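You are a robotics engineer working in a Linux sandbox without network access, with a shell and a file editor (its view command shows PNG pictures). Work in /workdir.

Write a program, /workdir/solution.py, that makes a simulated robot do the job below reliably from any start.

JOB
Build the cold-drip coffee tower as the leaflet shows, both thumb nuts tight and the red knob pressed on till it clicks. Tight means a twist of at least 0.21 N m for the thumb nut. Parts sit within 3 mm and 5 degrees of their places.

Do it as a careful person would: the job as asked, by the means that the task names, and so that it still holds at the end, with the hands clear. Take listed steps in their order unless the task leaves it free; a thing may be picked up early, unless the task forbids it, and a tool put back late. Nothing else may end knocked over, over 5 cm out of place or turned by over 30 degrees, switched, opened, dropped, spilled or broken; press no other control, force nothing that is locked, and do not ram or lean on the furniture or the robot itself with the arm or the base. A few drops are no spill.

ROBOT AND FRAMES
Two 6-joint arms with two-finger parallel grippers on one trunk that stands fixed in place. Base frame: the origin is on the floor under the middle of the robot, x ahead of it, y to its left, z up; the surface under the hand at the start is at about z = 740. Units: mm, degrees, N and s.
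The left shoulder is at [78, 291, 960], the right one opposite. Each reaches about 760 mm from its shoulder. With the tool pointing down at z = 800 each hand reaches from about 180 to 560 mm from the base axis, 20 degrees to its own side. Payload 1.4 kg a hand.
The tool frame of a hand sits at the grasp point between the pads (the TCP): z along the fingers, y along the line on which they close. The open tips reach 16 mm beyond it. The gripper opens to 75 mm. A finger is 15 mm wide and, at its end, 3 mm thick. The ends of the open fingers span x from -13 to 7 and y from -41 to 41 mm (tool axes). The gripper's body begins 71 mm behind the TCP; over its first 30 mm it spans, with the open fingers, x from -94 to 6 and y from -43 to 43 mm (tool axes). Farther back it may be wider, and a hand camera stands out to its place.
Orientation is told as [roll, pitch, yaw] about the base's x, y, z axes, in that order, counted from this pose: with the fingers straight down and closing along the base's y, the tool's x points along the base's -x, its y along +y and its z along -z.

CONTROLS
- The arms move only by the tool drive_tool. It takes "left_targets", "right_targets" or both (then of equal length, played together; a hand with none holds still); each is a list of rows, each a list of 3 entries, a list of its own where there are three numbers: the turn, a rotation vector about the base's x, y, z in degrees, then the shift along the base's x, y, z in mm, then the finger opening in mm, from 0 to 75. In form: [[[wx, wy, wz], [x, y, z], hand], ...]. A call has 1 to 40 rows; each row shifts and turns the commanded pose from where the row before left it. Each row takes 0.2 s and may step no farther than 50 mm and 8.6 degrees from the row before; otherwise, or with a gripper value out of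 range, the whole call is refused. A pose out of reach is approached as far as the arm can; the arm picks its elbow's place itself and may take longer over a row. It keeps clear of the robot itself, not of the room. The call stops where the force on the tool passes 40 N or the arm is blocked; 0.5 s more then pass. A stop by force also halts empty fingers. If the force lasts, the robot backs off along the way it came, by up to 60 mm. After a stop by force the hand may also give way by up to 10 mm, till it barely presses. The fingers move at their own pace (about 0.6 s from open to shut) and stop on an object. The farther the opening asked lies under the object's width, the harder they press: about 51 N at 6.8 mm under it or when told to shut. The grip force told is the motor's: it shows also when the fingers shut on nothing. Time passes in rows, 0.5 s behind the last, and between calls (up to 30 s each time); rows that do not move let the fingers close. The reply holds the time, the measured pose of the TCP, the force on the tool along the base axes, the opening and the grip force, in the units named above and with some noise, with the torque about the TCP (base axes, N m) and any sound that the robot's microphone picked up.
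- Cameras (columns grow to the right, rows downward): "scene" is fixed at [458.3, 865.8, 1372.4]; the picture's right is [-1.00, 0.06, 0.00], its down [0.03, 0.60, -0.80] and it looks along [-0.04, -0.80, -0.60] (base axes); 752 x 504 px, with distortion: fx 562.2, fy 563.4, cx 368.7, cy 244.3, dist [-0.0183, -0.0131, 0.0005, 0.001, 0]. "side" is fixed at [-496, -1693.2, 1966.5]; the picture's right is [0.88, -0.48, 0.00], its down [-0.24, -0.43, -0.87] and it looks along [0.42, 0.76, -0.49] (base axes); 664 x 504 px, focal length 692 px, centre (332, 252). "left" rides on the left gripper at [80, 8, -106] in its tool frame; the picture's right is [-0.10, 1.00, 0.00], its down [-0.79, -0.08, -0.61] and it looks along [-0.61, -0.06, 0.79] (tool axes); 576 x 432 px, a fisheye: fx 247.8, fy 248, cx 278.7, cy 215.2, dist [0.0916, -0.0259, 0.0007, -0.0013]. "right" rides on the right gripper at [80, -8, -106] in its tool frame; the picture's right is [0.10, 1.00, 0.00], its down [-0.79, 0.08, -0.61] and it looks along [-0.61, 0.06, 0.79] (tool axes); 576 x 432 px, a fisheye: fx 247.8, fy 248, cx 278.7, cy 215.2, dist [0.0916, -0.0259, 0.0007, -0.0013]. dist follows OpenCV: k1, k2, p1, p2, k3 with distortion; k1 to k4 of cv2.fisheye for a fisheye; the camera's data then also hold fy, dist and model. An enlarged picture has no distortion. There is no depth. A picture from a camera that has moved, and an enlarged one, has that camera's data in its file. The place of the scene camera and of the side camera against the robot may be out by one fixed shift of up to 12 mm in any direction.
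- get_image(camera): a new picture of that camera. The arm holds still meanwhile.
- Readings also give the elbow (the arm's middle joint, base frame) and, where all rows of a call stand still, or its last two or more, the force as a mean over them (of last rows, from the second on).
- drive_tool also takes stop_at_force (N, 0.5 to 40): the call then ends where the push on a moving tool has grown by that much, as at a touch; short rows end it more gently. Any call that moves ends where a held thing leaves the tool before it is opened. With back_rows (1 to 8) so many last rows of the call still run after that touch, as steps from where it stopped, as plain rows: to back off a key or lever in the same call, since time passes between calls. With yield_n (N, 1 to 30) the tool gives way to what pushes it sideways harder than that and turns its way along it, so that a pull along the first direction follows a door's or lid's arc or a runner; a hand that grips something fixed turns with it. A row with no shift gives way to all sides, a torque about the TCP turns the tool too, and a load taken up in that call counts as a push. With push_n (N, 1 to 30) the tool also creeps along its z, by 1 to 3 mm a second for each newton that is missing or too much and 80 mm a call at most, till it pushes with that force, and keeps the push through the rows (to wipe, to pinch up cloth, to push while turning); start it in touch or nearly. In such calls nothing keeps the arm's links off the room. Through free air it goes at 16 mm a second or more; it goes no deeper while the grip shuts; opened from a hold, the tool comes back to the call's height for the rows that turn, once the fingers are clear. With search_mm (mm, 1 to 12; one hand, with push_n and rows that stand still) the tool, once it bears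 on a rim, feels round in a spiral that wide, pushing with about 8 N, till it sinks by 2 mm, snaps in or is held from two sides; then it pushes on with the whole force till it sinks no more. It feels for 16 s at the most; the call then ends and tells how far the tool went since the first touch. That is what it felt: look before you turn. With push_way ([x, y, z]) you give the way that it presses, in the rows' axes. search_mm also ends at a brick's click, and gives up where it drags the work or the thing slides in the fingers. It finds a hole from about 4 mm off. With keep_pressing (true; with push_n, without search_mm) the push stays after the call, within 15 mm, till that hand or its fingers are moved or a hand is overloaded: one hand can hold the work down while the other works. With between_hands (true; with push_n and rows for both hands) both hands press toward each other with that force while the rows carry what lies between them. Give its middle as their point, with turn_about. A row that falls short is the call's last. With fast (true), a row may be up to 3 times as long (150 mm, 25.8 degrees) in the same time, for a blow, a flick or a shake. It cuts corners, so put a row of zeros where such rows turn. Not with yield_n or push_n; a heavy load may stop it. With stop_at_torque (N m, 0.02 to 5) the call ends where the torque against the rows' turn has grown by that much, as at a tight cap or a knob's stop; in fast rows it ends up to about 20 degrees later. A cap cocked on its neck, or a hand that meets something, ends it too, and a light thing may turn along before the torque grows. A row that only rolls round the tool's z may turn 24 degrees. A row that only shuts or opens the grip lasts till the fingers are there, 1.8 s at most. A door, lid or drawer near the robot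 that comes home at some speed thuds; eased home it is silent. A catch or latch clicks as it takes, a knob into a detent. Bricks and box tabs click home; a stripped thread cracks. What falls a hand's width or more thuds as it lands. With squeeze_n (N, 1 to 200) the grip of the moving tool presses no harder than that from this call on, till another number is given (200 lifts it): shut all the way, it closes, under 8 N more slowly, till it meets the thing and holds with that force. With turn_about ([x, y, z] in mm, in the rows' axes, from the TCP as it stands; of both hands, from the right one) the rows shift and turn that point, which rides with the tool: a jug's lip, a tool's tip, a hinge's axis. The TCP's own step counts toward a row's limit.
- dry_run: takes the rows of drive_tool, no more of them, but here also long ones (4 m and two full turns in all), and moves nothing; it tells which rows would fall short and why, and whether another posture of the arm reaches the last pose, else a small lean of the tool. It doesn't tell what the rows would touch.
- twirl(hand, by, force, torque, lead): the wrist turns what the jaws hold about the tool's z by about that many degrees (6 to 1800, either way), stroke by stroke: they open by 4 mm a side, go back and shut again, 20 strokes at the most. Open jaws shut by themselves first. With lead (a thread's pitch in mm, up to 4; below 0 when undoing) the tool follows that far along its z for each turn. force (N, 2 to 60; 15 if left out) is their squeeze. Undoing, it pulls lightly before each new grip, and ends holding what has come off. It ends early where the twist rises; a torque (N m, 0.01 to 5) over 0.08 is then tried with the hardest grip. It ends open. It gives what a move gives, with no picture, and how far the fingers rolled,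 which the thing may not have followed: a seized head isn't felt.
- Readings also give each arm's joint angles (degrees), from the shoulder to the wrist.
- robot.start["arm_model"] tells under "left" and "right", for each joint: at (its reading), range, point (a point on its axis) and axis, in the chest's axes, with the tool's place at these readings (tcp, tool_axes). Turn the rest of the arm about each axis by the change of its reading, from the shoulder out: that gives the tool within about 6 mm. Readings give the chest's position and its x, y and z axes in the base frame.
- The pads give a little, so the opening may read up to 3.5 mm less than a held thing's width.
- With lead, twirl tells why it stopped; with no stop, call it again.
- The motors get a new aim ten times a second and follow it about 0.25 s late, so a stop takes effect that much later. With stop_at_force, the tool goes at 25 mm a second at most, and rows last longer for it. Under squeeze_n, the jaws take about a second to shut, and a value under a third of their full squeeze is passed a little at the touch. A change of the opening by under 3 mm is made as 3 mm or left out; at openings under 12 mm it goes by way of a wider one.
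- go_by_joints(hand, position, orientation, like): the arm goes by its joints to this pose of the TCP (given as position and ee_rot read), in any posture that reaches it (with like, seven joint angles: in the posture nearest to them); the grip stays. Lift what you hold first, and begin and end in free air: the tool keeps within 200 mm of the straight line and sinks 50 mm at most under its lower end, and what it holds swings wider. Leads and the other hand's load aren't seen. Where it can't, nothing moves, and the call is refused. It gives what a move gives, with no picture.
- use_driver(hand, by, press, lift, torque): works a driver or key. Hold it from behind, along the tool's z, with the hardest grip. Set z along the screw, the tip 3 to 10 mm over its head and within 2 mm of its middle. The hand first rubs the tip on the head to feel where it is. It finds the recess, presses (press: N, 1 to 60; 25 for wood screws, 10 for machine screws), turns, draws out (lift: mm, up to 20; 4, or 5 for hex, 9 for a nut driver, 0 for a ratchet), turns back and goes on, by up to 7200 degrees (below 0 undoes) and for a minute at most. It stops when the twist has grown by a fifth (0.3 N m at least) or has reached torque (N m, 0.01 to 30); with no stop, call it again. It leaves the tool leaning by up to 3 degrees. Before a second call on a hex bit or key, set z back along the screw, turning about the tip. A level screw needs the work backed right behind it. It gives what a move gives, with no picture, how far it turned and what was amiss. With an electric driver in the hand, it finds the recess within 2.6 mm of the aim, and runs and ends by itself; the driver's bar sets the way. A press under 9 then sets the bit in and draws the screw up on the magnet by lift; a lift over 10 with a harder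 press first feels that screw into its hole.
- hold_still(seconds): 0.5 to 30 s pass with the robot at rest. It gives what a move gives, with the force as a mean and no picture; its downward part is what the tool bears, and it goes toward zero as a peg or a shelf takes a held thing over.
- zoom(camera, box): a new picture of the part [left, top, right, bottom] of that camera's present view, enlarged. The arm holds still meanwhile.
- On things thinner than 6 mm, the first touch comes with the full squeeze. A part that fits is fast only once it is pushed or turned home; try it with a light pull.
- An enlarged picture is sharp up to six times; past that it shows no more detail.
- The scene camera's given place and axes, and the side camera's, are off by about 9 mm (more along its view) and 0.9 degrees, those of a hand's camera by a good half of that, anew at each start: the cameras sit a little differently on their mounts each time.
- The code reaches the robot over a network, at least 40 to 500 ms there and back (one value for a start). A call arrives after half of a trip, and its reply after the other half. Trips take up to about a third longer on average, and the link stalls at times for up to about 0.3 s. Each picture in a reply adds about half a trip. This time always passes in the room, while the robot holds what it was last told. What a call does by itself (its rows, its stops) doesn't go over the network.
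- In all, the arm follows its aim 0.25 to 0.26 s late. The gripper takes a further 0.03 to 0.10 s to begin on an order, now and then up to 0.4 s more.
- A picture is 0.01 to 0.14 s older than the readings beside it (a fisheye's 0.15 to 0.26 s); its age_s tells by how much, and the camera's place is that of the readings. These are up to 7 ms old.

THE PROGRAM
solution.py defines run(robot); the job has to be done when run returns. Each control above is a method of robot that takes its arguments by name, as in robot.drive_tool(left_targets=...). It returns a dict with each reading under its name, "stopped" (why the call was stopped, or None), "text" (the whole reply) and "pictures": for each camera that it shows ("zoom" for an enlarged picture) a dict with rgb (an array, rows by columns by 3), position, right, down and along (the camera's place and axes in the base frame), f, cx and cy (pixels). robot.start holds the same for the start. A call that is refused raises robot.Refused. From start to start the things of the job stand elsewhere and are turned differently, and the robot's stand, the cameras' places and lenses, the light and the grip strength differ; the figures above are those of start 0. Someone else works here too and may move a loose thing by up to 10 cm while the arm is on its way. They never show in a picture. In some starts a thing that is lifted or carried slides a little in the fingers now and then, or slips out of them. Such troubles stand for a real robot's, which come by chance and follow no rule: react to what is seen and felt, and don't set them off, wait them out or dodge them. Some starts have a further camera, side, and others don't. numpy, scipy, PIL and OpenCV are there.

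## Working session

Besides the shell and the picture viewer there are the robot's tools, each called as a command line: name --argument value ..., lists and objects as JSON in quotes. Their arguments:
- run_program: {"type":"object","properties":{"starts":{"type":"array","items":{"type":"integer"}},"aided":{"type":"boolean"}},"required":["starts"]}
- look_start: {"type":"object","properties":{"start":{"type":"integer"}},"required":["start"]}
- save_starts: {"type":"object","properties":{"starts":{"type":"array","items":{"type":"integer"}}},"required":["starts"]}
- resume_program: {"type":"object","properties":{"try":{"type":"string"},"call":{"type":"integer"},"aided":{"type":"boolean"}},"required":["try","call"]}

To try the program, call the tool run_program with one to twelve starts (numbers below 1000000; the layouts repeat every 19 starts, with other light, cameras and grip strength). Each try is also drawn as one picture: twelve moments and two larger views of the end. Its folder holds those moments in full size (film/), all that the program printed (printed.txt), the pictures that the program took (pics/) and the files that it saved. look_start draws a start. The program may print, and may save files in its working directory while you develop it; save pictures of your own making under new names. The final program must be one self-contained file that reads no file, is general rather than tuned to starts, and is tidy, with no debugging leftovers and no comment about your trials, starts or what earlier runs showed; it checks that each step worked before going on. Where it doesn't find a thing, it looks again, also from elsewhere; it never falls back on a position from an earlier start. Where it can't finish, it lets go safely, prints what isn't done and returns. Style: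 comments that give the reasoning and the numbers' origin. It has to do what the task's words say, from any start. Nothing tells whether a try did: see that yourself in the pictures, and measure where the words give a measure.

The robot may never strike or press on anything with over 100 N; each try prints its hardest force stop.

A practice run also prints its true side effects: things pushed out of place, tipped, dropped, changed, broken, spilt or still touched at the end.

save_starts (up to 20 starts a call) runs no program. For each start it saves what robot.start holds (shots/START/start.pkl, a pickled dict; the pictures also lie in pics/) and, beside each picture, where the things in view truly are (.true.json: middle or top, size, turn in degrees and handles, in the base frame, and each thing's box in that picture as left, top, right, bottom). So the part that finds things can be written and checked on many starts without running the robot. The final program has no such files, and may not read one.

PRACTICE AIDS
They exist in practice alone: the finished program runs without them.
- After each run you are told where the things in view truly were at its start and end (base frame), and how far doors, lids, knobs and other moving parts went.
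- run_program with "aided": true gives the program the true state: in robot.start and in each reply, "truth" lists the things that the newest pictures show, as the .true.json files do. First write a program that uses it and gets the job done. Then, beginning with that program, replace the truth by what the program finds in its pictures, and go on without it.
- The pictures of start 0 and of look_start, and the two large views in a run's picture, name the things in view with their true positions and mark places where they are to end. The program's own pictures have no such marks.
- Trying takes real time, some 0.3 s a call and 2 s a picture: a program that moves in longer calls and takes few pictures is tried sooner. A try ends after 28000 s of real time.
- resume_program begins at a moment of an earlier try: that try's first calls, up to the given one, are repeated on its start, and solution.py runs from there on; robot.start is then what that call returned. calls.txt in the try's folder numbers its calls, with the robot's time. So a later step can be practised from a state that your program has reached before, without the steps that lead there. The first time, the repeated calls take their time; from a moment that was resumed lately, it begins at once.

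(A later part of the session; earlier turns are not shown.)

```bash
cd /workdir; cat dev/src/40_vision.py dev/src/45_search.py dev/src/50_arm.py
```

```text
# ---------------------------------------------------------------------------
# Measuring in pictures: a part's edges are drawn where it is expected and
# pulled onto the edges that the picture shows.
# ---------------------------------------------------------------------------

class Lens:
    """Maps points in a camera's axes to the pixels of a fisheye picture or of an enlarged, undistorted one."""

    def __init__(self, picture):
        self.focal = np.array([picture["f"], picture.get("fy", picture["f"])])
        self.centre = np.array([picture["cx"], picture["cy"]])
        self.size = np.array(picture["rgb"].shape[1::-1])
        self.dist = picture["dist"] if picture.get("model") == "fisheye" else None

    def pixels(self, points):
        flat, depth = points[..., :2], points[..., 2:]
        if self.dist is None:
            return self.centre + self.focal * np.clip(flat / np.maximum(depth, 1e-3), -5, 5)
        out = np.linalg.norm(flat, axis=-1, keepdims=True) + 1e-9
        angle = np.minimum(np.arctan2(out, depth), 1.5)
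        return self.centre + self.focal * flat / out * angle * np.polyval([*self.dist[::-1], 1], angle ** 2)

    def shows(self, points, border=4):
        """In the picture, and within the 63 degrees past which a fisheye's image circle darkens."""
        pixels = self.pixels(points)
        return ((pixels > border).all(axis=-1) & (pixels < self.size - 1 - border).all(axis=-1)
                & (points[..., 2] > 0.45 * np.linalg.norm(points, axis=-1)))


def camera_pose(picture):
    return pose(picture["position"], frame(picture["right"], picture["down"], picture["along"]))


class Camera(Frame):
    """A hand's camera. Its mount is off by a good half of a fixed camera's 9 mm and 0.9 degrees."""

    def __init__(self, arm, picture):
        super().__init__(arm.cell.belief)
        self.lens = Lens(picture)
        self.put(arm, inverse(arm.read) @ camera_pose(picture), [4, 4, 4, 0.35, 0.35, 0.35])

    def box(self, points):
        """The square to enlarge so that it holds the points, or None if they are out of view."""
        points = carry(inverse(self.pose()), points)
        pixels = self.lens.pixels(points[self.lens.shows(points)])
        if len(pixels) == 0:
            return None
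        # Enlarging more than six times shows no more detail.
        half = np.clip(np.ptp(pixels, axis=0).max() / 2, self.lens.size[0] / 12, self.lens.size[1] / 2 - 1)
        middle = np.clip((pixels.min(axis=0) + pixels.max(axis=0)) / 2, half, self.lens.size - 1 - half)
        return [int(value) for value in (*(middle - half), *(middle + half))]


def sample(image, pixels, mode=cv2.INTER_LINEAR):
    pixels = pixels.astype(np.float32)
    return cv2.remap(image, pixels[..., 0], pixels[..., 1], mode, borderMode=cv2.BORDER_REPLICATE)


def blurred(image, sigma):
    return cv2.GaussianBlur(image, (0, 0), sigma)


def doubled(normals):
    """Directions at twice their angle, so that light-to-dark and dark-to-light count alike."""
    x, y = normals[..., 0], normals[..., 1]
    return np.stack([x * x - y * y, 2 * x * y], axis=-1)


def edge_field(image, faint):
    """Each pixel's doubled edge normal, of length near 1 where the contrast is well over faint."""
    slopes = np.stack([cv2.Sobel(image, cv2.CV_32F, *order, scale=1 / 8) for order in ((1, 0), (0, 1))], axis=-1)
    field = doubled(slopes).sum(axis=2)
    return field / (np.linalg.norm(field, axis=-1, keepdims=True) + faint ** 2)


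class View:
    """One picture and its edges. To spare memory, what else is derived from it is kept for the latest views only."""

    FAINT = 0.035       # change of log colour per pixel that wood grain and noise stay under

    def __init__(self, camera, picture, reads):
        self.camera, self.lens, self.reads, self.rgb = camera, Lens(picture), reads, picture["rgb"]
        self.field = edge_field(self.image(), self.FAINT)

    @functools.lru_cache(maxsize=2)
    def image(self):
        """The picture as log colour, in which neither exposure nor colour cast changes an edge."""
        return blurred(np.log(self.rgb.astype(np.float32) + 16), 0.8)

    @functools.lru_cache(maxsize=6)
    def softened(self, blur):
        return blurred(self.field, blur)

    def draw(self, T, points, ways):
        """Pixels and normals of edge points, and how the pixels move per mm or degree of the part."""
        pixels = self.lens.pixels(carry(T, points))
        motion = np.stack([self.lens.pixels(carry(T, points + step)) - pixels for step in np.eye(3) * 0.1], 2) * 10
        tangents = np.einsum("nij,nj->ni", motion, ways)
        normals = tangents[:, ::-1] * (1, -1) / (np.linalg.norm(tangents, axis=1, keepdims=True) + 1e-9)
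        return pixels, normals, np.dstack([motion, np.radians(np.cross(points[:, None], motion))])

    def agreement(self, pixels, normals, blur):
        """How well edges at these pixels lie along the picture's, to within blur pixels."""
        field = self.softened(2 ** round(np.log2(max(blur, 1))))
        return np.einsum("...nk,nk->...n", sample(field, pixels), doubled(normals).astype(np.float32))

    def search(self, pixels, normals, motion, cov):
        """The twist that lays the drawn edges best on the picture's.

        Rods and rims have many parallel edges, each a false fit to get stuck on. So twists
        are drawn from all that the covariance allows, and the best breed in ever finer steps.
        """
        chance, root = self.camera.parent.cell.chance, np.linalg.cholesky(cov)
        few = chance.permutation(len(pixels))[:130]
        pixels, normals, motion = pixels[few], normals[few], motion[few] @ root
        across = np.einsum("ni,nij->nj", normals, motion)
        spread = np.percentile(np.linalg.norm(across, axis=1), 85)
        motion = motion.reshape(-1, 6).T.astype(np.float32)
        draws = 1.5 * chance.normal(size=(int(np.clip(300 * spread, 600, 4000)), 6))
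        for step in np.geomspace(max(spread / 3, 1.5), 0.7, 4 + int(spread > 10)):
            moved = pixels + (draws.astype(np.float32) @ motion).reshape(len(draws), -1, 2)
            score = np.maximum(self.agreement(moved, normals, step * 0.7), 0).mean(axis=1)
            order = np.argsort(-score * (1 - 0.004 * (draws ** 2).sum(axis=1)))     # ties go to the nearer one
            best = draws[order[0]]
            scatter = np.linalg.cholesky(np.linalg.inv(2 * np.eye(6) + across.T @ across / len(few) / (step / 2) ** 2))
            draws = draws[order[:40]]
            draws = np.vstack([draws, draws.repeat(25, axis=0) + chance.normal(size=(1000, 6)) @ scatter.T])
        return root @ best

    def nearest_edges(self, pixels, normals, sigma):
        """Along each normal: the offset to the picture's edge, and how sure that match is (0 to 1)."""
        offsets = np.arange(-int(2.5 * sigma) - 2.5, int(2.5 * sigma) + 2.6, 0.5)
        lines = pixels[:, None] + offsets[:, None] * normals[:, None]
        aside = (normals[:, ::-1] * (1, -1))[:, None]
        profile = np.mean([sample(self.image(), lines + k * aside, cv2.INTER_CUBIC) for k in (-1.5, 0, 1.5)], axis=0)
        contrast = np.linalg.norm(profile[:, 2:] - profile[:, :-2], axis=2)
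        before, here, after = contrast[:, :-2], contrast[:, 1:-1], contrast[:, 2:]
        peak = (here > before) & (here >= after)
        offsets = offsets[2:-2] + peak * 0.25 * (before - after) / np.minimum(before + after - 2 * here, -1e-6)
        parallel = (sample(self.field, lines[:, 2:-2]) * doubled(normals)[:, None]).sum(axis=2)
        weights = peak * np.maximum(parallel, 0) * np.exp(-0.5 * (offsets / sigma) ** 2)
        total = weights.sum(axis=1)
        return (weights * offsets).sum(axis=1) / (total + 1e-9), np.minimum(total / 0.5, 1)

    def fit(self, T, cov, points, ways):
        """Fit a part that is expected at T (camera axes) with the given covariance.

        Returns what the picture tells about the part's twist from T, as information matrix
        and pull; then the fit's quality and surprise.
        """
        cov = cov + 1e-6 * np.eye(6)
        prior = np.linalg.inv(cov)
        pixels, normals, motion = self.draw(T, points, ways)
        twist = self.search(pixels, normals, motion, cov)
        # Sizes are known to about 0.15 mm and edges to 0.3 px. These errors are shared by
        # neighbouring points, so all points together count as no more than 16.
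        noise = np.hypot(0.3, 0.15 * self.lens.focal[0] / np.linalg.norm(carry(T, points), axis=1).mean())
        share = min(16 / len(points), 0.2)
        # Growing the part by 0.1 mm is a seventh unknown: it keeps size from passing for distance.
        outward = points - points.mean(axis=0)
        outward *= 0.1 / np.sqrt((outward ** 2).sum(axis=1).mean())
        for sigma in np.geomspace(max(3 * noise, 2.5), max(noise, 0.8), 5):
            pixels, normals, motion = self.draw(nudged(T, twist), points, ways)
            slopes = np.einsum("ni,nij->nj", normals, motion)
            offsets, sure = self.nearest_edges(pixels, normals, sigma)
            weights = sure * share / noise ** 2
            growth = (slopes[:, :3] * outward).sum(axis=1)
            mixed = slopes.T @ (weights * growth)
            weighted = slopes.T * weights - np.outer(mixed, weights * growth) / (1 + weights @ growth ** 2)
            information, pull = weighted @ slopes, weighted @ (offsets + slopes @ twist)
            twist = np.linalg.solve(information + prior, pull)
        return information, pull, sure.mean(), np.sqrt(twist @ prior @ twist)


# A measurement of a pose. Quality is the share of the drawn edges that found an edge, surprise
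# how many standard deviations it lies from the expected pose, share how much of it is in view, and
# count how many edge points that makes.
Fit = collections.namedtuple("Fit", "information pull quality surprise slopes share count")


# ---------------------------------------------------------------------------
# Finding things: pictures are laid flat on level planes, where a standing
# part shows as circles of known size and height round a known colour.
# ---------------------------------------------------------------------------

# Per kind: circles (radius, height); rings on which its colour is sampled; that colour as log
# brightness, red over green and green over blue, each against the wooden top; and its spread.
SIGNS = {
    "base": ([(32.5, 20), (29.6, 20)], [(24, 18), (42, 18)], (0.2, -0.16, -0.2), (0.3, 0.08, 0.1)),
    "shelf": ([(19.7, 12)], [(24, 12)], (-0.43, 0.05, -0.08), (0.25, 0.08, 0.1)),
    "long": ([(9, 110)], [(2, 42), (2, 78)], (-0.88, -0.14, -0.24), (0.3, 0.1, 0.12)),
    "short": ([(9, 80)], [(2, 28), (2, 64)], (-0.62, 0.17, 0.8), (0.35, 0.12, 0.3)),
    "carafe": ([(28.1, 39), (28.1, 57.5), (27, 74)], [(28, 50)], (-0.08, -0.04, -0.03), (0.25, 0.07, 0.08)),
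    "cup": ([(28.4, 54), (28.4, 64)], [(28, 58)], (-0.2, 0.18, -0.11), (0.3, 0.17, 0.08)),
    "reservoir": ([(28.4, 64), (28.4, 76)], [(28, 70)], (-0.15, -0.23, -0.36), (0.3, 0.13, 0.18)),
    "mesh": ([(24, 3), (20, 3), (6.3, 28)], [(15, 3)], (-0.2, -0.18, -0.24), (0.25, 0.08, 0.1)),
    "disc": ([(27.5, 16), (3.5, 16)], [(23, 16), (7, 16)], (0.03, -0.14, -0.19), (0.3, 0.08, 0.1)),
    "collar": ([(27.5, 16), (15.5, 16)], [(22, 16)], (0.28, -0.15, -0.18), (0.3, 0.08, 0.1)),
    "lid": ([(27.5, 16), (5.3, 16)], [(22, 16), (12, 16)], (-0.57, -0.19, -0.23), (0.25, 0.08, 0.1)),
    "nut": ([(14, 12), (4.5, 12)], [(10, 12)], (-0.25, 0.05, 0.5), (0.35, 0.08, 0.2)),
    "knob": ([(12, 12)], [(7, 12)], (-0.35, 0.55, -0.25), (0.3, 0.25, 0.12)),
    "valve": ([], [(1, 40), (1, 80)], (-0.15, -0.17, -0.22), (0.35, 0.1, 0.12)),
}
LYING_CARAFE = ([], [(10, 20)], (0.4, -0.18, -0.2), (0.35, 0.08, 0.1))
WHITE = ((0.25, -0.16, -0.2), (0.3, 0.08, 0.1))


def tint(colour):
    return np.stack([colour.mean(axis=-1), colour[..., 0] - colour[..., 1], colour[..., 1] - colour[..., 2]], axis=-1)


def wood_tint(view):
    """The tint of the top, which is the one large warm area; or None if it hardly shows."""
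    tints = tint(view.image()[::6, ::6]).reshape(-1, 3)
    wood = tints[np.abs(tints[:, 1] + tints[:, 2] - 0.55) < 0.27]
    return np.median(wood, axis=0) if len(wood) > 50 else None


def likeness(tints, expected, spread):
    return np.exp(-0.5 * (((tints - expected) / spread) ** 2).mean(axis=-1))


class Search:
    """Scores from 0 to 1, over a grid on the table, for kinds of part standing there."""

    STEP = 1.5

    def __init__(self, kinds, x0=140, x1=780, y0=-660, y1=660):
        self.grid = np.stack(np.meshgrid(np.arange(x0, x1, self.STEP), np.arange(y0, y1, self.STEP)), axis=-1)
        # Per kind, over the views: the best score, the sum of scores and their number.
        self.tallies = {kind: np.zeros((3, *self.grid.shape[:2]), np.float16) for kind in (*kinds, "paper")}
        self.views = []

    def kernel(self, radius):
        """A soft ring that sums to one, and the doubled normals on it."""
        line = np.arange(-int(radius / self.STEP) - 2, int(radius / self.STEP) + 3) * self.STEP
        offsets = np.stack(np.meshgrid(line, line), axis=-1)
        distance = np.linalg.norm(offsets, axis=-1, keepdims=True) + 1e-9
        weights = np.exp(-0.5 * ((distance[..., 0] - radius) / 0.8) ** 2)
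        return weights / weights.sum(), doubled(offsets / distance)

    def add(self, view):
        back = inverse(view.camera.pose())
        self.views.append((view, back))
        coarse = carry(back, np.pad(self.grid[::16, ::16], ((0, 0), (0, 0), (0, 1)), constant_values=TABLE))
        rows, columns = np.nonzero(view.lens.shows(coarse) & (np.linalg.norm(coarse, axis=-1) < 700))
        wood = wood_tint(view)
        if len(rows) == 0 or wood is None:
            return
        window = tuple(slice(max(16 * index.min() - 32, 0), 16 * index.max() + 32) for index in (rows, columns))
        table = carry(back, np.pad(self.grid[window], ((0, 0), (0, 0), (0, 1)), constant_values=TABLE))
        table, up = table.astype(np.float32), back[:3, 2].astype(np.float32)

        @functools.cache
        def level(z):
            image = sample(view.image(), view.lens.pixels(table + z * up))
            return tint(image) - wood, edge_field(image, 0.03)

        @functools.cache
        def circle(radius, z):
            weights, normals = self.kernel(radius)
            return sum(cv2.filter2D(level(z)[1][..., i], -1, weights * normals[..., i]) for i in (0, 1))

        @functools.cache
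        def shown(z):
            """How many steps inside the picture's border a point of this level lies."""
            inside = view.lens.shows(table + z * up).astype(np.uint8)
            return cv2.distanceTransform(inside, cv2.DIST_L2, 3)

        for kind, tally in self.tallies.items():
            if kind == "paper":
                score, seen = likeness(level(3)[0], *WHITE), shown(3) > 0
            else:
                circles, rings, colour, spread = SIGNS[kind]
                alike = [likeness(cv2.filter2D(level(z)[0], -1, self.kernel(r)[0]), colour, spread) for r, z in rings]
                score = np.maximum(np.mean([circle(*each) for each in circles], axis=0), 0) * np.min(alike, axis=0)
                # Views agree only to some 3 mm, so each lends its score to the neighbourhood.
                score = blurred(cv2.dilate(score, np.ones((4, 4))), 1.5)
                seen = shown(circles[0][1]) > 0.85 * circles[0][0] / self.STEP
            tally[0][window] = np.maximum(tally[0][window], score * seen)
            tally[1][window] += score * seen
            tally[2][window] += seen

    def score(self, kind):
        """A blend of the best view and the mean: a thing may be hidden in some views, but shows in more than one."""
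        best, total, count = self.tallies[kind].astype(np.float32)
        return (best + 2 * total / (count + 0.5)) / 3

    def candidates(self, kind, allowed=True, count=5):
        """The best few places for this kind, as score, x and y."""
        score, found = self.score(kind) * allowed, []
        for _ in range(count):
            best = np.unravel_index(score.argmax(), score.shape)
            found.append((float(score[best]), *self.grid[best]))
            score[np.linalg.norm(self.grid - self.grid[best], axis=-1) < 25] = 0
        return found

    def rack(self, allowed=True):
        """The score, x, y and turn of the rack, from the row of four spacers that stand on it."""
        scores = {kind: self.score(kind) * allowed for kind in ("long", "short")}
        best = (0, 0, 0, 0)
        for yaw in np.arange(0, 360, 2):
            way = rot((0, 0, yaw))[:2, 0] / self.STEP
            total = sum(cv2.warpAffine(scores[name.split()[0]], np.c_[np.eye(2), -slot * way], self.grid.shape[1::-1],
                                       flags=cv2.INTER_NEAREST) for name, slot in RACK_SLOTS.items() if name != "valve")
            place = np.unravel_index(total.argmax(), total.shape)
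            best = max(best, (total[place] / 4, *self.grid[place], yaw))
        return best

    def best_pose(self, shape, poses, blur=3):
        """Of these poses, the one at which the shape's edges agree best with the views, to within blur mm."""
        agreement = np.zeros(len(poses))
        for view, back in self.views:
            if view.lens.shows(carry(back, [T[:3, 3] for T in poses])).any():
                for i, T in enumerate(back @ np.array(poses)):
                    points, ways = shape.edges(inverse(T)[:3, 3], 8)
                    pixels, normals, _ = view.draw(T, points, ways)
                    shown = view.lens.shows(carry(T, points))
                    within = blur * view.lens.focal[0] / 400        # 400 mm is the usual distance
                    agreement[i] += view.agreement(pixels[None], normals, within)[0, shown].sum()
        return poses[agreement.argmax()]

    def stand(self, shape, x, y):
        """The pose of a part that stands here: a slab's turn is read from its edges."""
        if shape.slab is None:
            return upright(x, y)
        return self.best_pose(shape, [upright(x, y, yaw) for yaw in range(0, 180, 3)])

    def leaflet(self):
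        """The x of the leaflet's foot and the y of its left end.

        Its foot is a 420 mm line with paper behind, wood before and wood past its left end. Pale
        parts beside it can pass for paper, so its sloping sides have the last word on the y.
        """
        paper = self.score("paper")
        behind, before, length, beside = (int(size / self.STEP) for size in (20, 20, 420, 60))
        kernel = np.zeros((length + beside, before + behind))
        kernel[:length, before:], kernel[:length, :before], kernel[length:, before:] = 1, -1, -2
        score = cv2.filter2D(paper, -1, kernel / length / behind, anchor=(before, length), borderType=0)
        score[(self.grid[..., 0] < 450) | (self.grid[..., 1] > 400)] = 0       # a white table stands on the left
        x, y = self.grid[np.unravel_index(score.argmax(), score.shape)]
        sheet = self.best_pose(SHAPES["leaflet"], [upright(x, y - 210 + dy) for dy in range(-120, 61, 3)], blur=6)
        return x, sheet[1, 3] + 210


# ---------------------------------------------------------------------------
# The arms
# ---------------------------------------------------------------------------

class Arm:
    """One arm. Its methods take and give true poses; only read and aim are as the motors tell.

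    The true joint angles differ from the read ones by an offset, a part that grows with
    the angle (sag), and play that changes as the joint moves; and the arm's foot sits
    shifted and leaning. The belief holds all four.
    """

    MIDDLE = np.array([0, 10, 100, 40, 0, 0])               # angles of a usual working posture
    SAG = np.array([0, 0.25, 0, -0.25, -0.4, 0])            # degrees per radian that gravity adds, as measured
    PLAY = np.array([0.15, 0.15, 0.15, 0.3, 0.3, 0.3])      # what the other errors leave unexplained

    def __init__(self, cell, side):
        start, belief = cell.robot.start, cell.belief
        self.cell, self.side, self.sign = cell, side, 1 if side == "left" else -1
        self.chain = Chain(start["arm_model"][side], start["chest position"])
        self.offset, self.sag = belief.add([0.8, 1, 0.8, 2.5, 2.5, 3.5]), belief.add([0.25] * 6)
        self.play, self.mount = belief.add(self.PLAY), belief.add([9, 4, 2.5, 0.4, 1.2])
        self.angles = self.chain.angles(self.chain.start)[0]
        self.note(start)
        self.aim, self.opening, self.held, self.grip = self.read, OPEN, None, None
        self.camera = Camera(self, start["pictures"][side])
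        self.fingers = Frame(belief)
        self.fingers.put(self, np.eye(4), [0.1, 0.1, 0.1, 0.05, 0.05, 0.05])

    def note(self, reply):
        roll, pitch, yaw = reply[self.side + "_ee_rot"]
        R = rot((0, 0, yaw)) @ rot((0, pitch, 0)) @ rot((roll, 0, 0)) @ DOWN
        self.note_pose(pose(reply[self.side + "_position"], R))
        self.width, self.twist = reply[self.side + "_grip_width"], reply[self.side + "_torque"][2]
        self.force = np.array(reply.get(self.side + "_mean force", reply[self.side + "_contact_force"]))

    def note_pose(self, read):
        angles = self.chain.angles(read)[0]
        self.cell.belief.fade(self.play, np.exp(-np.abs(angles - self.angles) / 15), self.PLAY)
        self.read, self.angles = read, angles

    def error(self, angles, mean):
        return mean[self.offset] + mean[self.play] + (self.SAG + mean[self.sag]) * np.radians(angles - self.MIDDLE)

    def footing(self, mean):
        """Where the mount's errors carry the arm as a whole."""
        return nudged(pose(self.chain.foot), np.r_[mean[self.mount], 0]) @ pose(-self.chain.foot)

    def tool(self, angles, mean=None):
        mean = self.cell.belief.mean if mean is None else mean
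        return self.footing(mean) @ self.chain.tool(angles + self.error(angles, mean))

    def pose(self, mean=None):
        return self.tool(self.angles, mean)

    def slots(self):
        return np.r_[self.offset, self.sag, self.play, self.mount]

    def doubt(self, shift, turn):
        """The tool may be off by more than its play explains: the shift by the arm, the turn by the wrist."""
        self.cell.belief.loosen(self.play, np.repeat([shift / 8, turn / 2], 3))

    def holds(self):
        """Whether the jaws stand at the width of the gripped part; the pads give by up to 3.5 mm."""
        return -5 < self.width - self.grip.width < 2.5

    def placing(self, place, heading):
        """The tool pose, at this heading, that holds the held part upright at the place. A slab takes its turn too."""
        hand = inverse(self.held.relative())
        turn = heading - np.degrees(np.arctan2(-hand[0, 1], hand[1, 1]))
        if self.held.shape.slab:
            turn += wrapped(yaw_of(place) - turn, 180)
        return pose(place[:3, 3], rot((0, 0, turn))) @ hand

    def solve(self, T):
        """The angles, as they would be read, that bring the tool truly to T."""
        mean = self.cell.belief.mean
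        true = self.chain.angles(inverse(self.footing(mean)) @ T)[0]
        return true - self.error(true - self.error(true, mean), mean)

    def leeway(self, angles):
        """Degrees to the nearest joint limit. Under 15 degrees of bend the elbow counts as stretched."""
        return min((angles - self.chain.low).min(), (self.chain.high - angles).min(), angles[2] - 15)

    def rows(self, path):
        """Rows that take the aim through these read poses."""
        rows = []
        for T in path:
            turn, shift = rotvec(T[:3, :3] @ self.aim[:3, :3].T), T[:3, 3] - self.aim[:3, 3]
            rows.append([turn.tolist(), shift.tolist(), float(self.opening)])
            self.aim = T
        return rows

    def line(self, T, step=25):
        """Read poses on the straight way from the aim to the true pose T."""
        return between(self.aim, self.chain.tool(self.solve(T)), step, 6)

    def go(self, T, step=25, rest=2, **options):
        return self.cell.drive({self: self.line(T, step)}, rest, **options)

    def trust(self):
        """Count further moves from where the tool is, which takes out the soft joints' droop."""
        self.aim = self.read

    def settle(self, T, within=1.5, tries=3):
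        """Bring the tool to T in free air. Friction leaves each try about a millimetre off."""
        for _ in range(tries):
            distance, angle = gap(self.pose(), T)
            if distance < within and angle < within:
                return
            self.trust()
            self.go(T)

    def aside(self, shift, point):
        """The aim that shifts a point, given in tool axes, by the first three joints alone.

        The wrist sticks over its first 0.6 degrees, which would spoil a small move by 2 mm.
        """
        angles, steps = self.chain.angles(self.aim)[0], np.eye(6)[:3]
        slopes = [carry(self.chain.tool(angles + step), point) - carry(self.aim, point) for step in 0.01 * steps]
        return self.chain.tool(angles + 0.01 * np.linalg.solve(np.transpose(slopes), shift) @ steps)

    def nudge(self, shift, point=None, **options):
        """Shift the TCP, or another point that rides with the tool, by a few millimetres."""
        point = np.zeros(3) if point is None else carry(inverse(self.pose()), point)
        return self.cell.drive({self: between(self.aim, self.aside(shift, point), 3, 6)}, **options)

    def wriggle(self, shift, point, sway, turn):
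        """Make a nudge slowly, while the point sways by so many mm and the tool turns to and fro about it.

        The three swings have different periods, so that they meet in ever new ways, and all end together.
        """
        point, up, path = carry(inverse(self.pose()), point), self.pose()[2, :3], []
        for row in range(1, 37):
            x, y, yaw = np.sin(2 * np.pi * row / np.array([9, 12, 6])) * (sway, sway, turn)
            T = self.aside(np.sqrt(row / 36) * shift + (x, y, 0), point)
            path.append(T @ pose(point, rot(yaw * up)) @ pose(-point))
        return self.cell.drive({self: path})

    def jaws(self, opening, **options):
        self.opening = opening
        return self.cell.drive({self: [self.aim]}, 2, **options)

    def vantage(self, target, heading, dip, distance):
        """The tool pose from which the hand's camera looks at the target along this heading and dip.

        The sight line runs 18 degrees off the tool's z, clear of the fingertips at 33.
        """
        R = attitude(heading, 72 - dip)
        eye = target - distance * rot((0, 0, heading)) @ rot((0, dip, 0))[:, 0]
        return pose(eye - R @ self.camera.relative()[:3, 3], R)

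    def bearing(self, point):
        """The heading along which the arm reaches straight out to the point."""
        return np.degrees(np.arctan2(*(point[:2] - self.chain.foot[:2])[::-1]))

    def balls(self, T=None, opening=None):
        """Hand and links as the other arm has to avoid them, with a margin for both arms' errors."""
        T = self.pose() if T is None else T
        hand = hand_balls(self.opening if opening is None else opening)
        return np.vstack([carry_balls(T, hand), self.chain.balls(self.chain.angles(T)[0])]) + (0, 0, 0, 12)
```

```bash
cd /workdir; cat dev/src/60_room.py dev/src/65_survey.py
```

```text
# ---------------------------------------------------------------------------
# Keeping clear. The controller guards only the robot itself, so every move is
# checked against the things on the table.
# ---------------------------------------------------------------------------

class Room:
    """What one arm has to keep clear of, as things stand now."""

    def __init__(self, arm, ignore=(), alone=False):
        self.arm, cell = arm, arm.cell
        self.hulls = cell.fixtures
        things = [body for body in cell.things() if body not in ignore and body.parent is not arm]
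        balls = [body.balls() for body in things] + [np.array([(0, 0, 0, 0)])]
        if not alone:
            balls.append(cell.other(arm).balls())
        self.balls = np.vstack(balls)

    def clearance(self, T, opening=None, load=None):
        """The least gap between the arm at T and anything else; load gives balls in tool axes."""
        opening = self.arm.opening if opening is None else opening
        links = self.arm.chain.balls(self.arm.chain.angles(T)[0])
        near = carry_balls(inverse(T), np.vstack([self.balls, links[:4]]))
        near = near[np.linalg.norm(near[:, :3] - (0, 0, -50), axis=1) < 220 + near[:, 3]]
        gaps = [hand_gap(opening, near), ball_gap(links[2:], self.balls)]
        own = hand_balls(opening)
        if load is not None:
            gaps.append(ball_gap(load, near))
            own = np.vstack([own, load])
        own = np.vstack([carry_balls(T, own), links[5:]])
        gaps += [(hull.distance(own[:, :3]) - own[:, 3]).min() for hull in self.hulls]
        return min(*gaps, (own[:, 2] - own[:, 3]).min() - TABLE)

    def rate(self, poses, opening=None, load=None):
        """The least clearance over these poses, or minus infinity if the arm cannot reach one."""
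        if any(self.arm.leeway(self.arm.solve(T)) < 4 for T in poses):
            return -np.inf
        return min(self.clearance(T, opening, load) for T in poses)

    def route(self, goal, margin):
        """Joint angles from here to the goal's, found on a road map that is checked only where used."""
        arm = self.arm
        load = arm.held.balls(arm.held.relative()) if arm.held else None
        ends = np.array([arm.angles, goal])
        weight = np.array([6, 5, 5, 4, 3, 2])       # about the mm that a degree of each joint moves the hand

        def spare(angles):
            """Clearance beyond what is asked, which is less than the margin only near a tight end."""
            away = np.maximum(np.linalg.norm((ends - angles) * weight, axis=1) - 100, 0)
            asked = np.min(tight + 0.2 * away, initial=margin)
            return self.clearance(arm.tool(angles), load=load) - asked

        def free(a, b):
            count = int(np.linalg.norm((b - a) * weight) / (0.8 * margin)) + 2
            return all(spare(angles) > 0 for angles in chance.permutation(np.linspace(a, b, count)))

        tight = np.array([self.clearance(arm.tool(angles), load=load) - 1.5 for angles in ends])
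        chance = arm.cell.chance
        nodes, checked = list(ends), {}
        lifts = [arm.solve(shifted(T, way * length)) for T in map(arm.tool, ends)
                 for way in (np.array([0, 0, 1]), -T[:3, 2]) for length in (40, 90, 160, 230)]
        for count in (0, 0, 60, 200):
            guesses = [ends[0] + chance.random() * (ends[1] - ends[0]) + chance.normal((0, -12, 0, 0, 0, 0), 20)
                       for _ in range(count)] or lifts * bool(checked)
            nodes += [angles for angles in guesses if arm.leeway(angles) > 4 and spare(angles) > 0]
            cost = cdist(np.array(nodes) * weight, np.array(nodes) * weight) + 40
            for _ in range(80):
                for (i, j), passable in checked.items():
                    cost[i, j] = cost[j, i] = cost[i, j] if passable else np.inf
                length, before = dijkstra(cost, indices=1, return_predecessors=True)
                if np.isinf(length[0]):
                    break
                way = [0]
                while way[-1] != 1:
                    way.append(before[way[-1]])
                for i, j in itertools.pairwise(way):
                    if (i, j) not in checked:
                        checked[i, j] = free(nodes[i], nodes[j])
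                    if not checked[i, j]:
                        break
                else:
                    return [nodes[i] for i in way]
        return None


def ball_gap(these, those):
    return (cdist(these[:, :3], those[:, :3]) - these[:, 3:] - those[:, 3]).min(initial=60)


# ---------------------------------------------------------------------------
# The robot as a whole
# ---------------------------------------------------------------------------

class Cell:
    """The robot with its cameras, and what is known of the things round it."""

    def __init__(self, robot):
        self.robot, self.belief = robot, Belief()
        self.arms = [Arm(self, "left"), Arm(self, "right")]
        self.bounds = self.site = None
        self.sounds, self.chance = [], np.random.default_rng(0)
        self.bodies = {name: Body(self.belief, name) for name in ("leaflet", "rack", "base", *STEPS)}
        # The robot's platform, mast and arm columns, with most of the 20 mm that its controller keeps from them.
        self.fixtures = [Hull(rectangle(-120, 177, -450, 450, 760, 870)), Hull(rectangle(-100, 0, -50, 50, 850, 1600))]
        self.fixtures += [Hull(np.vstack([ring(65, z) for z in (850, 1020)]) + (60, y, 0)) for y in (-300, 300)]

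    def other(self, arm):
        return self.arms[arm is self.arms[0]]

    def things(self):
        """The bodies whose place is known."""
        return [body for body in self.bodies.values() if not body.lost]

    def rename(self, body, name):
        """Swap the names of two equal parts."""
        twin = self.bodies[name]
        twin.name, body.name = body.name, name
        self.bodies.update({twin.name: twin, name: body})

    def tower(self):
        """The base and the parts that are on it."""
        return [body for body in self.things() if body.root() is self.bodies["base"]]

    def on_top(self, points, margin=0):
        """Which points (x, y) lie on this job's part of the work top, by a margin."""
        near, foot, right, left = self.bounds
        x, y = points[..., 0], points[..., 1]
        far = np.where(y > left - 520 + margin, foot + 195, foot)
        return np.min([x - near, far - x, y - right, left - y], axis=0) > margin

    def call(self, control, **arguments):
        try:
            reply = getattr(self.robot, control)(**arguments)
        except self.robot.Refused as refusal:
            raise Trouble(f"{control} was refused: {refusal}") from refusal
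        self.sounds.append(str(reply.get("heard", "")))
        return reply

    def drive(self, paths, rest=2, **options):
        """Take arms along lists of read poses. The wrist needs two still rows to come to rest."""
        count = max(map(len, paths.values())) + rest
        for first in range(0, count, 40):
            steps = range(first, min(first + 40, count))
            targets = {arm.side + "_targets": arm.rows([path[min(i, len(path) - 1)] for i in steps])
                       for arm, path in paths.items()}
            reply = self.call("drive_tool", **targets, **options)
            for arm in self.arms:
                arm.note(reply)
            if reply["stopped"]:
                for arm in paths:
                    arm.trust()
                break
        for arm in self.arms:
            if arm.held and not arm.holds():
                body, arm.held = arm.held, None
                log('SLIP', body.name, body.pose()[:3, 3], arm.width)
                body.lose()
                raise Trouble(f"the {body.kind} slipped out of the fingers")
        return reply

    def travel(self, arm, T, margin=18):
        """Take the arm to T round everything in the way. Returns False if there is no such way.

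        The tool trails its aim and cuts corners by about a third of a row, so rows are twice the margin.
        """
        route = Room(arm).route(arm.solve(T), margin)
        if route is None:
            return False
        arm.trust()
        path, last = [arm.aim], arm.chain.tool(route[-1])
        for a, b in itertools.pairwise(route):
            fine = [arm.chain.tool(angles) for angles in np.linspace(a, b, int(np.abs(b - a).max()) + 2)]
            for here, following in itertools.pairwise(fine):
                # Rows are short near both ends, where things are close and the tool must not swing out.
                pace = np.clip(min(gap(end, following)[0] for end in (path[0], last)) / 100, 0.35, 1)
                if (np.array(gap(path[-1], following)) > (min(36 * pace, 2 * margin), min(7.5, margin / 2))).any():
                    path.append(here)
            path.append(fine[-1])
        reply = self.drive({arm: path[1:]}, rest=3)
        if reply["stopped"]:
            raise Trouble(f"the {arm.side} arm was stopped on its way: {reply['stopped']}")
        return True

    def picture(self, arm, box=None):
        """A new view by the arm's camera: its whole picture, or a part of it enlarged."""
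        if box is None:
            picture = self.call("get_image", camera=arm.side)["pictures"][arm.side]
        else:
            picture = self.call("zoom", camera=arm.side, box=box)["pictures"]["zoom"]
        arm.note_pose(camera_pose(picture) @ inverse(arm.camera.rest))
        return View(arm.camera, picture, {each: each.read for each in self.arms})

    def closeup(self, arm, points):
        box = arm.camera.box(points)
        return self.picture(arm, box) if box else None

    def recall(self, reads):
        """Think of the arms as standing where they did for an earlier view."""
        for arm, read in reads.items():
            arm.note_pose(read)

    def hidden(self, points, eye, owner, but=None, planned=False):
        """Which points something hides from the owner's camera. Solids are swollen, as their places are unsure.

        A view that is only planned keeps well clear of the platform; in one that was taken it gets no margin.
        """
        solids = [(body.shape, body.pose(), 0.8) for body in self.things() if body is not but
                  and balls_hide(np.r_[body.middle(), body.shape.extent][None], points, eye).any()]
        solids.append((self.fixtures[0], np.eye(4), 0 if planned else -22))
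        hidden = np.zeros(len(points), bool)
        for arm in self.arms:
            T, foreign = arm.pose(), arm is not owner
            if (foreign or not planned) and balls_hide(np.r_[carry(T, (-20, 0, -80)), 150][None], points, eye).any():
                solids += [(hull, T @ pose((0, y, 0)), 1 + 2 * foreign) for hull, y in hand_solids(arm.width, foreign)]
            if foreign:
                hidden |= balls_hide(arm.chain.balls(arm.chain.angles(T)[0]), points, eye)
        for solid, T, swell in solids:
            back = inverse(T)
            hidden |= solid.hides(carry(back, points), carry(back, eye), swell)
        return hidden

    def compare(self, view, body, riders=()):
        """Fit the body in the view, as one piece with its riders. Returns None if too little can show there."""
        def seen(mean):
            return inverse(view.camera.pose(mean)) @ body.pose(mean)

        self.recall(view.reads)
        T, owner, eye = seen(self.belief.mean), view.camera.parent, view.camera.pose()[:3, 3]
        nearest = min(np.linalg.norm(carry(T, point)) for point in ((0, 0, 0), (0, 0, body.shape.height)))
        step = np.clip(5 * nearest / view.lens.focal[0], 1, 4)      # points about 5 pixels apart
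        edges = []
        for part in (body, *riders):
            points, ways = part.shape.shown(part.pose()).edges(carry(inverse(part.pose()), eye), step)
            rest = inverse(body.pose()) @ part.pose()
            keep = view.lens.shows(carry(T @ rest, points))
            if keep.any() and part is not owner.fingers:
                keep[keep] = ~self.hidden(carry(part.pose(), points[keep]), eye, owner, part)
            edges.append((carry(rest, points), ways @ rest[:3, :3].T, keep))
        points, ways, keep = map(np.concatenate, zip(*edges))
        if keep.sum() < 15:
            return None
        slopes = self.belief.slopes(seen, np.union1d(view.camera.slots(), body.slots()))
        fit = view.fit(T, slopes @ self.belief.cov @ slopes.T, points[keep], ways[keep])
        return Fit(*fit, slopes, keep.mean(), keep.sum())

    def measure(self, view, body, least=0.6, most=5.0, riders=()):
        """Let the belief take the body's fit in the view, if that is good and credible. Returns its quality, or 0."""
        fit = self.compare(view, body, riders) if view else None
        if fit is None or fit.quality < least or fit.surprise > most:
            return 0
        self.belief.update(fit.slopes, fit.information, fit.pull)
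        return fit.quality

    def remeasure(self, view, body, doubts, least, riders=()):
        """Measure a thing that may be well off its place, under one doubt after another. Returns whether it was seen.

        A true fit mostly has a quality over 0.75, so the search goes on till then, and the best fit is kept.
        A wide search also finds false fits more easily, so each further doubt has to earn 0.05 more.
        """
        belief = self.belief
        start = belief.mean.copy()
        best = (least, start, belief.cov.copy())
        for level, doubt in enumerate(doubts):
            doubt()
            wide = belief.cov.copy()
            quality = self.measure(view, body, 0.3, riders=riders)
            if quality and level:       # the edges were drawn for the old place, so a second fit is truer
                belief.cov = wide.copy()
                quality = self.measure(view, body, 0.3, riders=riders)
            if quality - 0.05 * level > best[0]:
                best = (quality - 0.05 * level, belief.mean, belief.cov)
            belief.mean, belief.cov = start.copy(), wide
            if quality > 0.75:
                break
        belief.mean, belief.cov = best[1:]
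        return best[0] > least


def balls_hide(balls, points, eye):
    way = eye - points
    toward = balls[:, None, :3] - points
    share = np.clip((toward * way).sum(axis=2) / (way * way).sum(axis=1), 0, 1)
    return (np.linalg.norm(toward - share[..., None] * way, axis=2) < balls[:, 3:]).any(axis=0)


# ---------------------------------------------------------------------------
# The first look round: calibrate the cameras and arms, and find everything
# ---------------------------------------------------------------------------

# Where the left hand stops (x, y, z, heading, tilt); the right one mirrors it. The fingertips
# stay 50 mm over the rods' tops, and the pictures cover the top from its front edge to the wall.
STOPS = [(280, 170, 1030, -15, 8), (390, 150, 1060, 0, 20), (450, 220, 1050, 0, 38), (370, 400, 1050, 0, 20),
         (270, 400, 1030, -20, 6)]
ON_TABLE = np.array([1, 1, 0.02, 0.01, 0.01, 1])    # a standing thing is free only to slide and turn


def calibrate_fingers(cell, arm):
    """Measure where the camera really sits against the fingers."""
    arm.fingers.shape = fingers_shape(arm.width)
    tips = [(x, side * (arm.width / 2 + 16), z) for x, z in ((6, 28), (0, -25)) for side in (1, -1)]
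    view = cell.closeup(arm, carry(arm.pose(), tips))
    return cell.measure(view, arm.fingers, least=0.7)


def tour(cell):
    """Take each hand round its stops. Returns the whole pictures, and two enlarged ones for each."""
    wholes, enlarged = [], []
    for x, y, z, heading, tilt in STOPS:
        for arm in cell.arms:
            arm.trust()
        cell.drive({arm: between(arm.aim, pose((x, arm.sign * y, z), attitude(arm.sign * heading, tilt)), 30, 6)
                    for arm in cell.arms}, rest=3)
        for arm in cell.arms:
            middle = int(arm.camera.lens.centre[0])     # the picture's upper part is clear of the fingers
            wholes.append(cell.picture(arm))
            enlarged += [cell.picture(arm, [left, 0, left + 185, 185]) for left in (middle - 175, middle - 10)]
    return wholes, enlarged


def calibrate_arms(cell, views):
    """Find the base, and learn the joints' errors from how it looks at the stops."""
    base, guesses = cell.bodies["base"], []
    for view in views:
        cell.recall(view.reads)
        search = Search(["base"], 220, 680, -260, 260)
        search.add(view)
        guesses.append((*search.candidates("base")[0], search, view))
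    for _, x, y, search, first in sorted(guesses, key=lambda guess: -guess[0])[:5]:
        base.put(None, search.stand(base.shape, x, y), ON_TABLE * (25, 25, 1, 1, 1, 5))
        fit = cell.compare(first, base)
        if fit and fit.quality > 0.65 and fit.share > 0.5:
            break
    else:
        raise Trouble("the base is not in sight")
    belief = cell.belief
    before, outcomes = (belief.mean, belief.cov), []
    # An arm's first fit starts from a wide guess and may settle on wrong edges, which spoils the later
    # ones. So the views are taken in several orders, and the outcome that suits all of them best is kept.
    for _ in range(8):
        belief.mean, belief.cov = map(np.copy, before)
        order = np.argsort([-guess[0] * cell.chance.uniform(0.5, 1) for guess in guesses])
        for index in order:
            cell.measure(views[index], base, least=0.7)
        fits = [cell.compare(view, base) for view in views]
        merit = sum(fit.count * (fit.quality - fit.surprise / 50) for fit in fits if fit)
        log('merit', merit, [belief.mean[arm.offset].round(1) for arm in cell.arms])
        outcomes.append((merit, belief.mean, belief.cov))
    _, belief.mean, belief.cov = max(outcomes, key=lambda outcome: outcome[0])


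def credit(cell, body, views):
    """How well the body fits the views where it is now thought to stand, from 0 to 1."""
    qualities = []
    for view in views:
        cell.recall(view.reads)
        if view.lens.shows(carry(inverse(view.camera.pose()), body.middle())):
            fit = cell.compare(view, body)
            if fit and fit.share > 0.4:
                qualities.append(fit.quality)
    best = sorted(qualities)[-3:]       # something that is not yet known may hide it in the other views
    return sum(best) / (len(best) + 0.15)


def identify(cell, body, search, views, allowed):
    """Put the body at the candidate that fits best, if any is convincing."""
    for other in cell.things():
        if other is not body and other.parent is None and other.kind != "leaflet":
            allowed = allowed & (other.distance(search.grid) > min(body.shape.radius, 28) - 4)
    rated = []
    candidates = search.candidates(body.kind, allowed, 3)
    for score, x, y in candidates:
        if score > max(0.1, 0.6 * candidates[0][0]):
            T = search.stand(body.shape, x, y)
            body.put(None, T, ON_TABLE * 3)
            rated.append((score, credit(cell, body, views), T))
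    body.lose()
    score, fit, T = max(rated, key=lambda each: each[0] + 2 * each[1], default=(0, 0, None))
    if score + 2 * fit < 1.4:
        return False
    body.put(None, T, ON_TABLE * 5)
    return True


def identify_rack(cell, search, views, allowed):
    """Put the rack, and what stands on it, at the first of a few candidates where the spacers fit."""
    rack, parts = cell.bodies["rack"], [cell.bodies[name] for name in RACK_SLOTS]
    for _ in range(3):
        _, x, y, yaw = search.rack(allowed)
        rack.put(None, upright(x, y, yaw), ON_TABLE * (4, 4, 1, 1, 1, 2))
        for body in parts:
            body.put(rack, pose((RACK_SLOTS[body.name], 0, 10)), ON_TABLE * 0.7)
        log('rack', x, y, yaw, [round(credit(cell, body, views), 2) for body in parts])
        if np.mean([credit(cell, body, views) for body in parts]) > 0.5:
            return
        allowed = allowed & (rack.distance(search.grid) > 0)
    raise Trouble("the rack with the spacers is not in sight")


def furnish(cell, foot, left):
    """Place the leaflet by the x of its foot and the y of its left end, and with it the room.

    The leaflet stands 400 mm from the top's front edge and 200 mm from the wall. The top ends
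    520 mm to its left, and another job's kit and leaflet begin 70 mm to its right.
    """
    cell.bodies["leaflet"].put(None, upright(foot, left - 210), ON_TABLE * (5, 5, 1, 1, 1, 0.5))
    top_x, top_z = foot + LEAFLET_TOP[0], TABLE + LEAFLET_TOP[1]
    cell.fixtures += [Hull([(x, y, z) for y in (-900, left + 4) for x, z in
                            ((foot - 4, TABLE), (top_x - 4, top_z + 4), (foot + 200, top_z), (foot + 200, TABLE))]),
                      Hull(rectangle(foot + 195, foot + 300, -900, 900, TABLE, 1600)),
                      Hull(rectangle(foot - 400, foot, -900, left - 510, TABLE, TABLE + 90))]
    cell.bounds = (foot - 400, foot, left - 470, left + 520)
    # An upright hand reaches a rod's top only within 370 mm of its arm's swivel, so the tower
    # is built near the robot and across it, with the base 12 mm or more inside the front edge.
    cell.site = upright(max(298, foot - 400 + 62), 0, 90)


def find_all(cell, views):
    search = Search([kind for kind in SIGNS if kind not in ("base", "valve")])
    for view in views:
        cell.recall(view.reads)
        search.add(view)
    furnish(cell, *search.leaflet())
    allowed = cell.on_top(search.grid)
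    identify_rack(cell, search, views, allowed)
    # The boldest kinds come first, so that faint ones need not be told from them.
    for name in ("knob", "nut 1", "nut 2", "collar", "lid", "disc", "shelf 1", "shelf 2", "mesh",
                 "reservoir", "cup", "carafe"):
        identify(cell, cell.bodies[name], search, views, allowed)
    for view in views:
        for body in cell.things():
            if body.kind not in ("leaflet", "rack", "valve"):
                cell.measure(view, body, least=0.65, most=4)


def survey(cell):
    """Calibrate, and find the things on the top. A part that is not found stays without a place."""
    # The hands rise from their start just over the rods. Two openings tell how far the camera is from the fingers.
    for opening in (30, OPEN):
        for arm in cell.arms:
            arm.opening = opening
        cell.drive({arm: between(arm.aim, pose((*arm.aim[:2, 3], 1050), attitude(0, 18)), 20, 6)
                    for arm in cell.arms}, rest=4)
        for arm in cell.arms:
            calibrate_fingers(cell, arm)
    wholes, enlarged = tour(cell)
    reads = {arm: arm.read for arm in cell.arms}
    calibrate_arms(cell, wholes)
    del wholes
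    find_all(cell, enlarged)
    cell.recall(reads)
```

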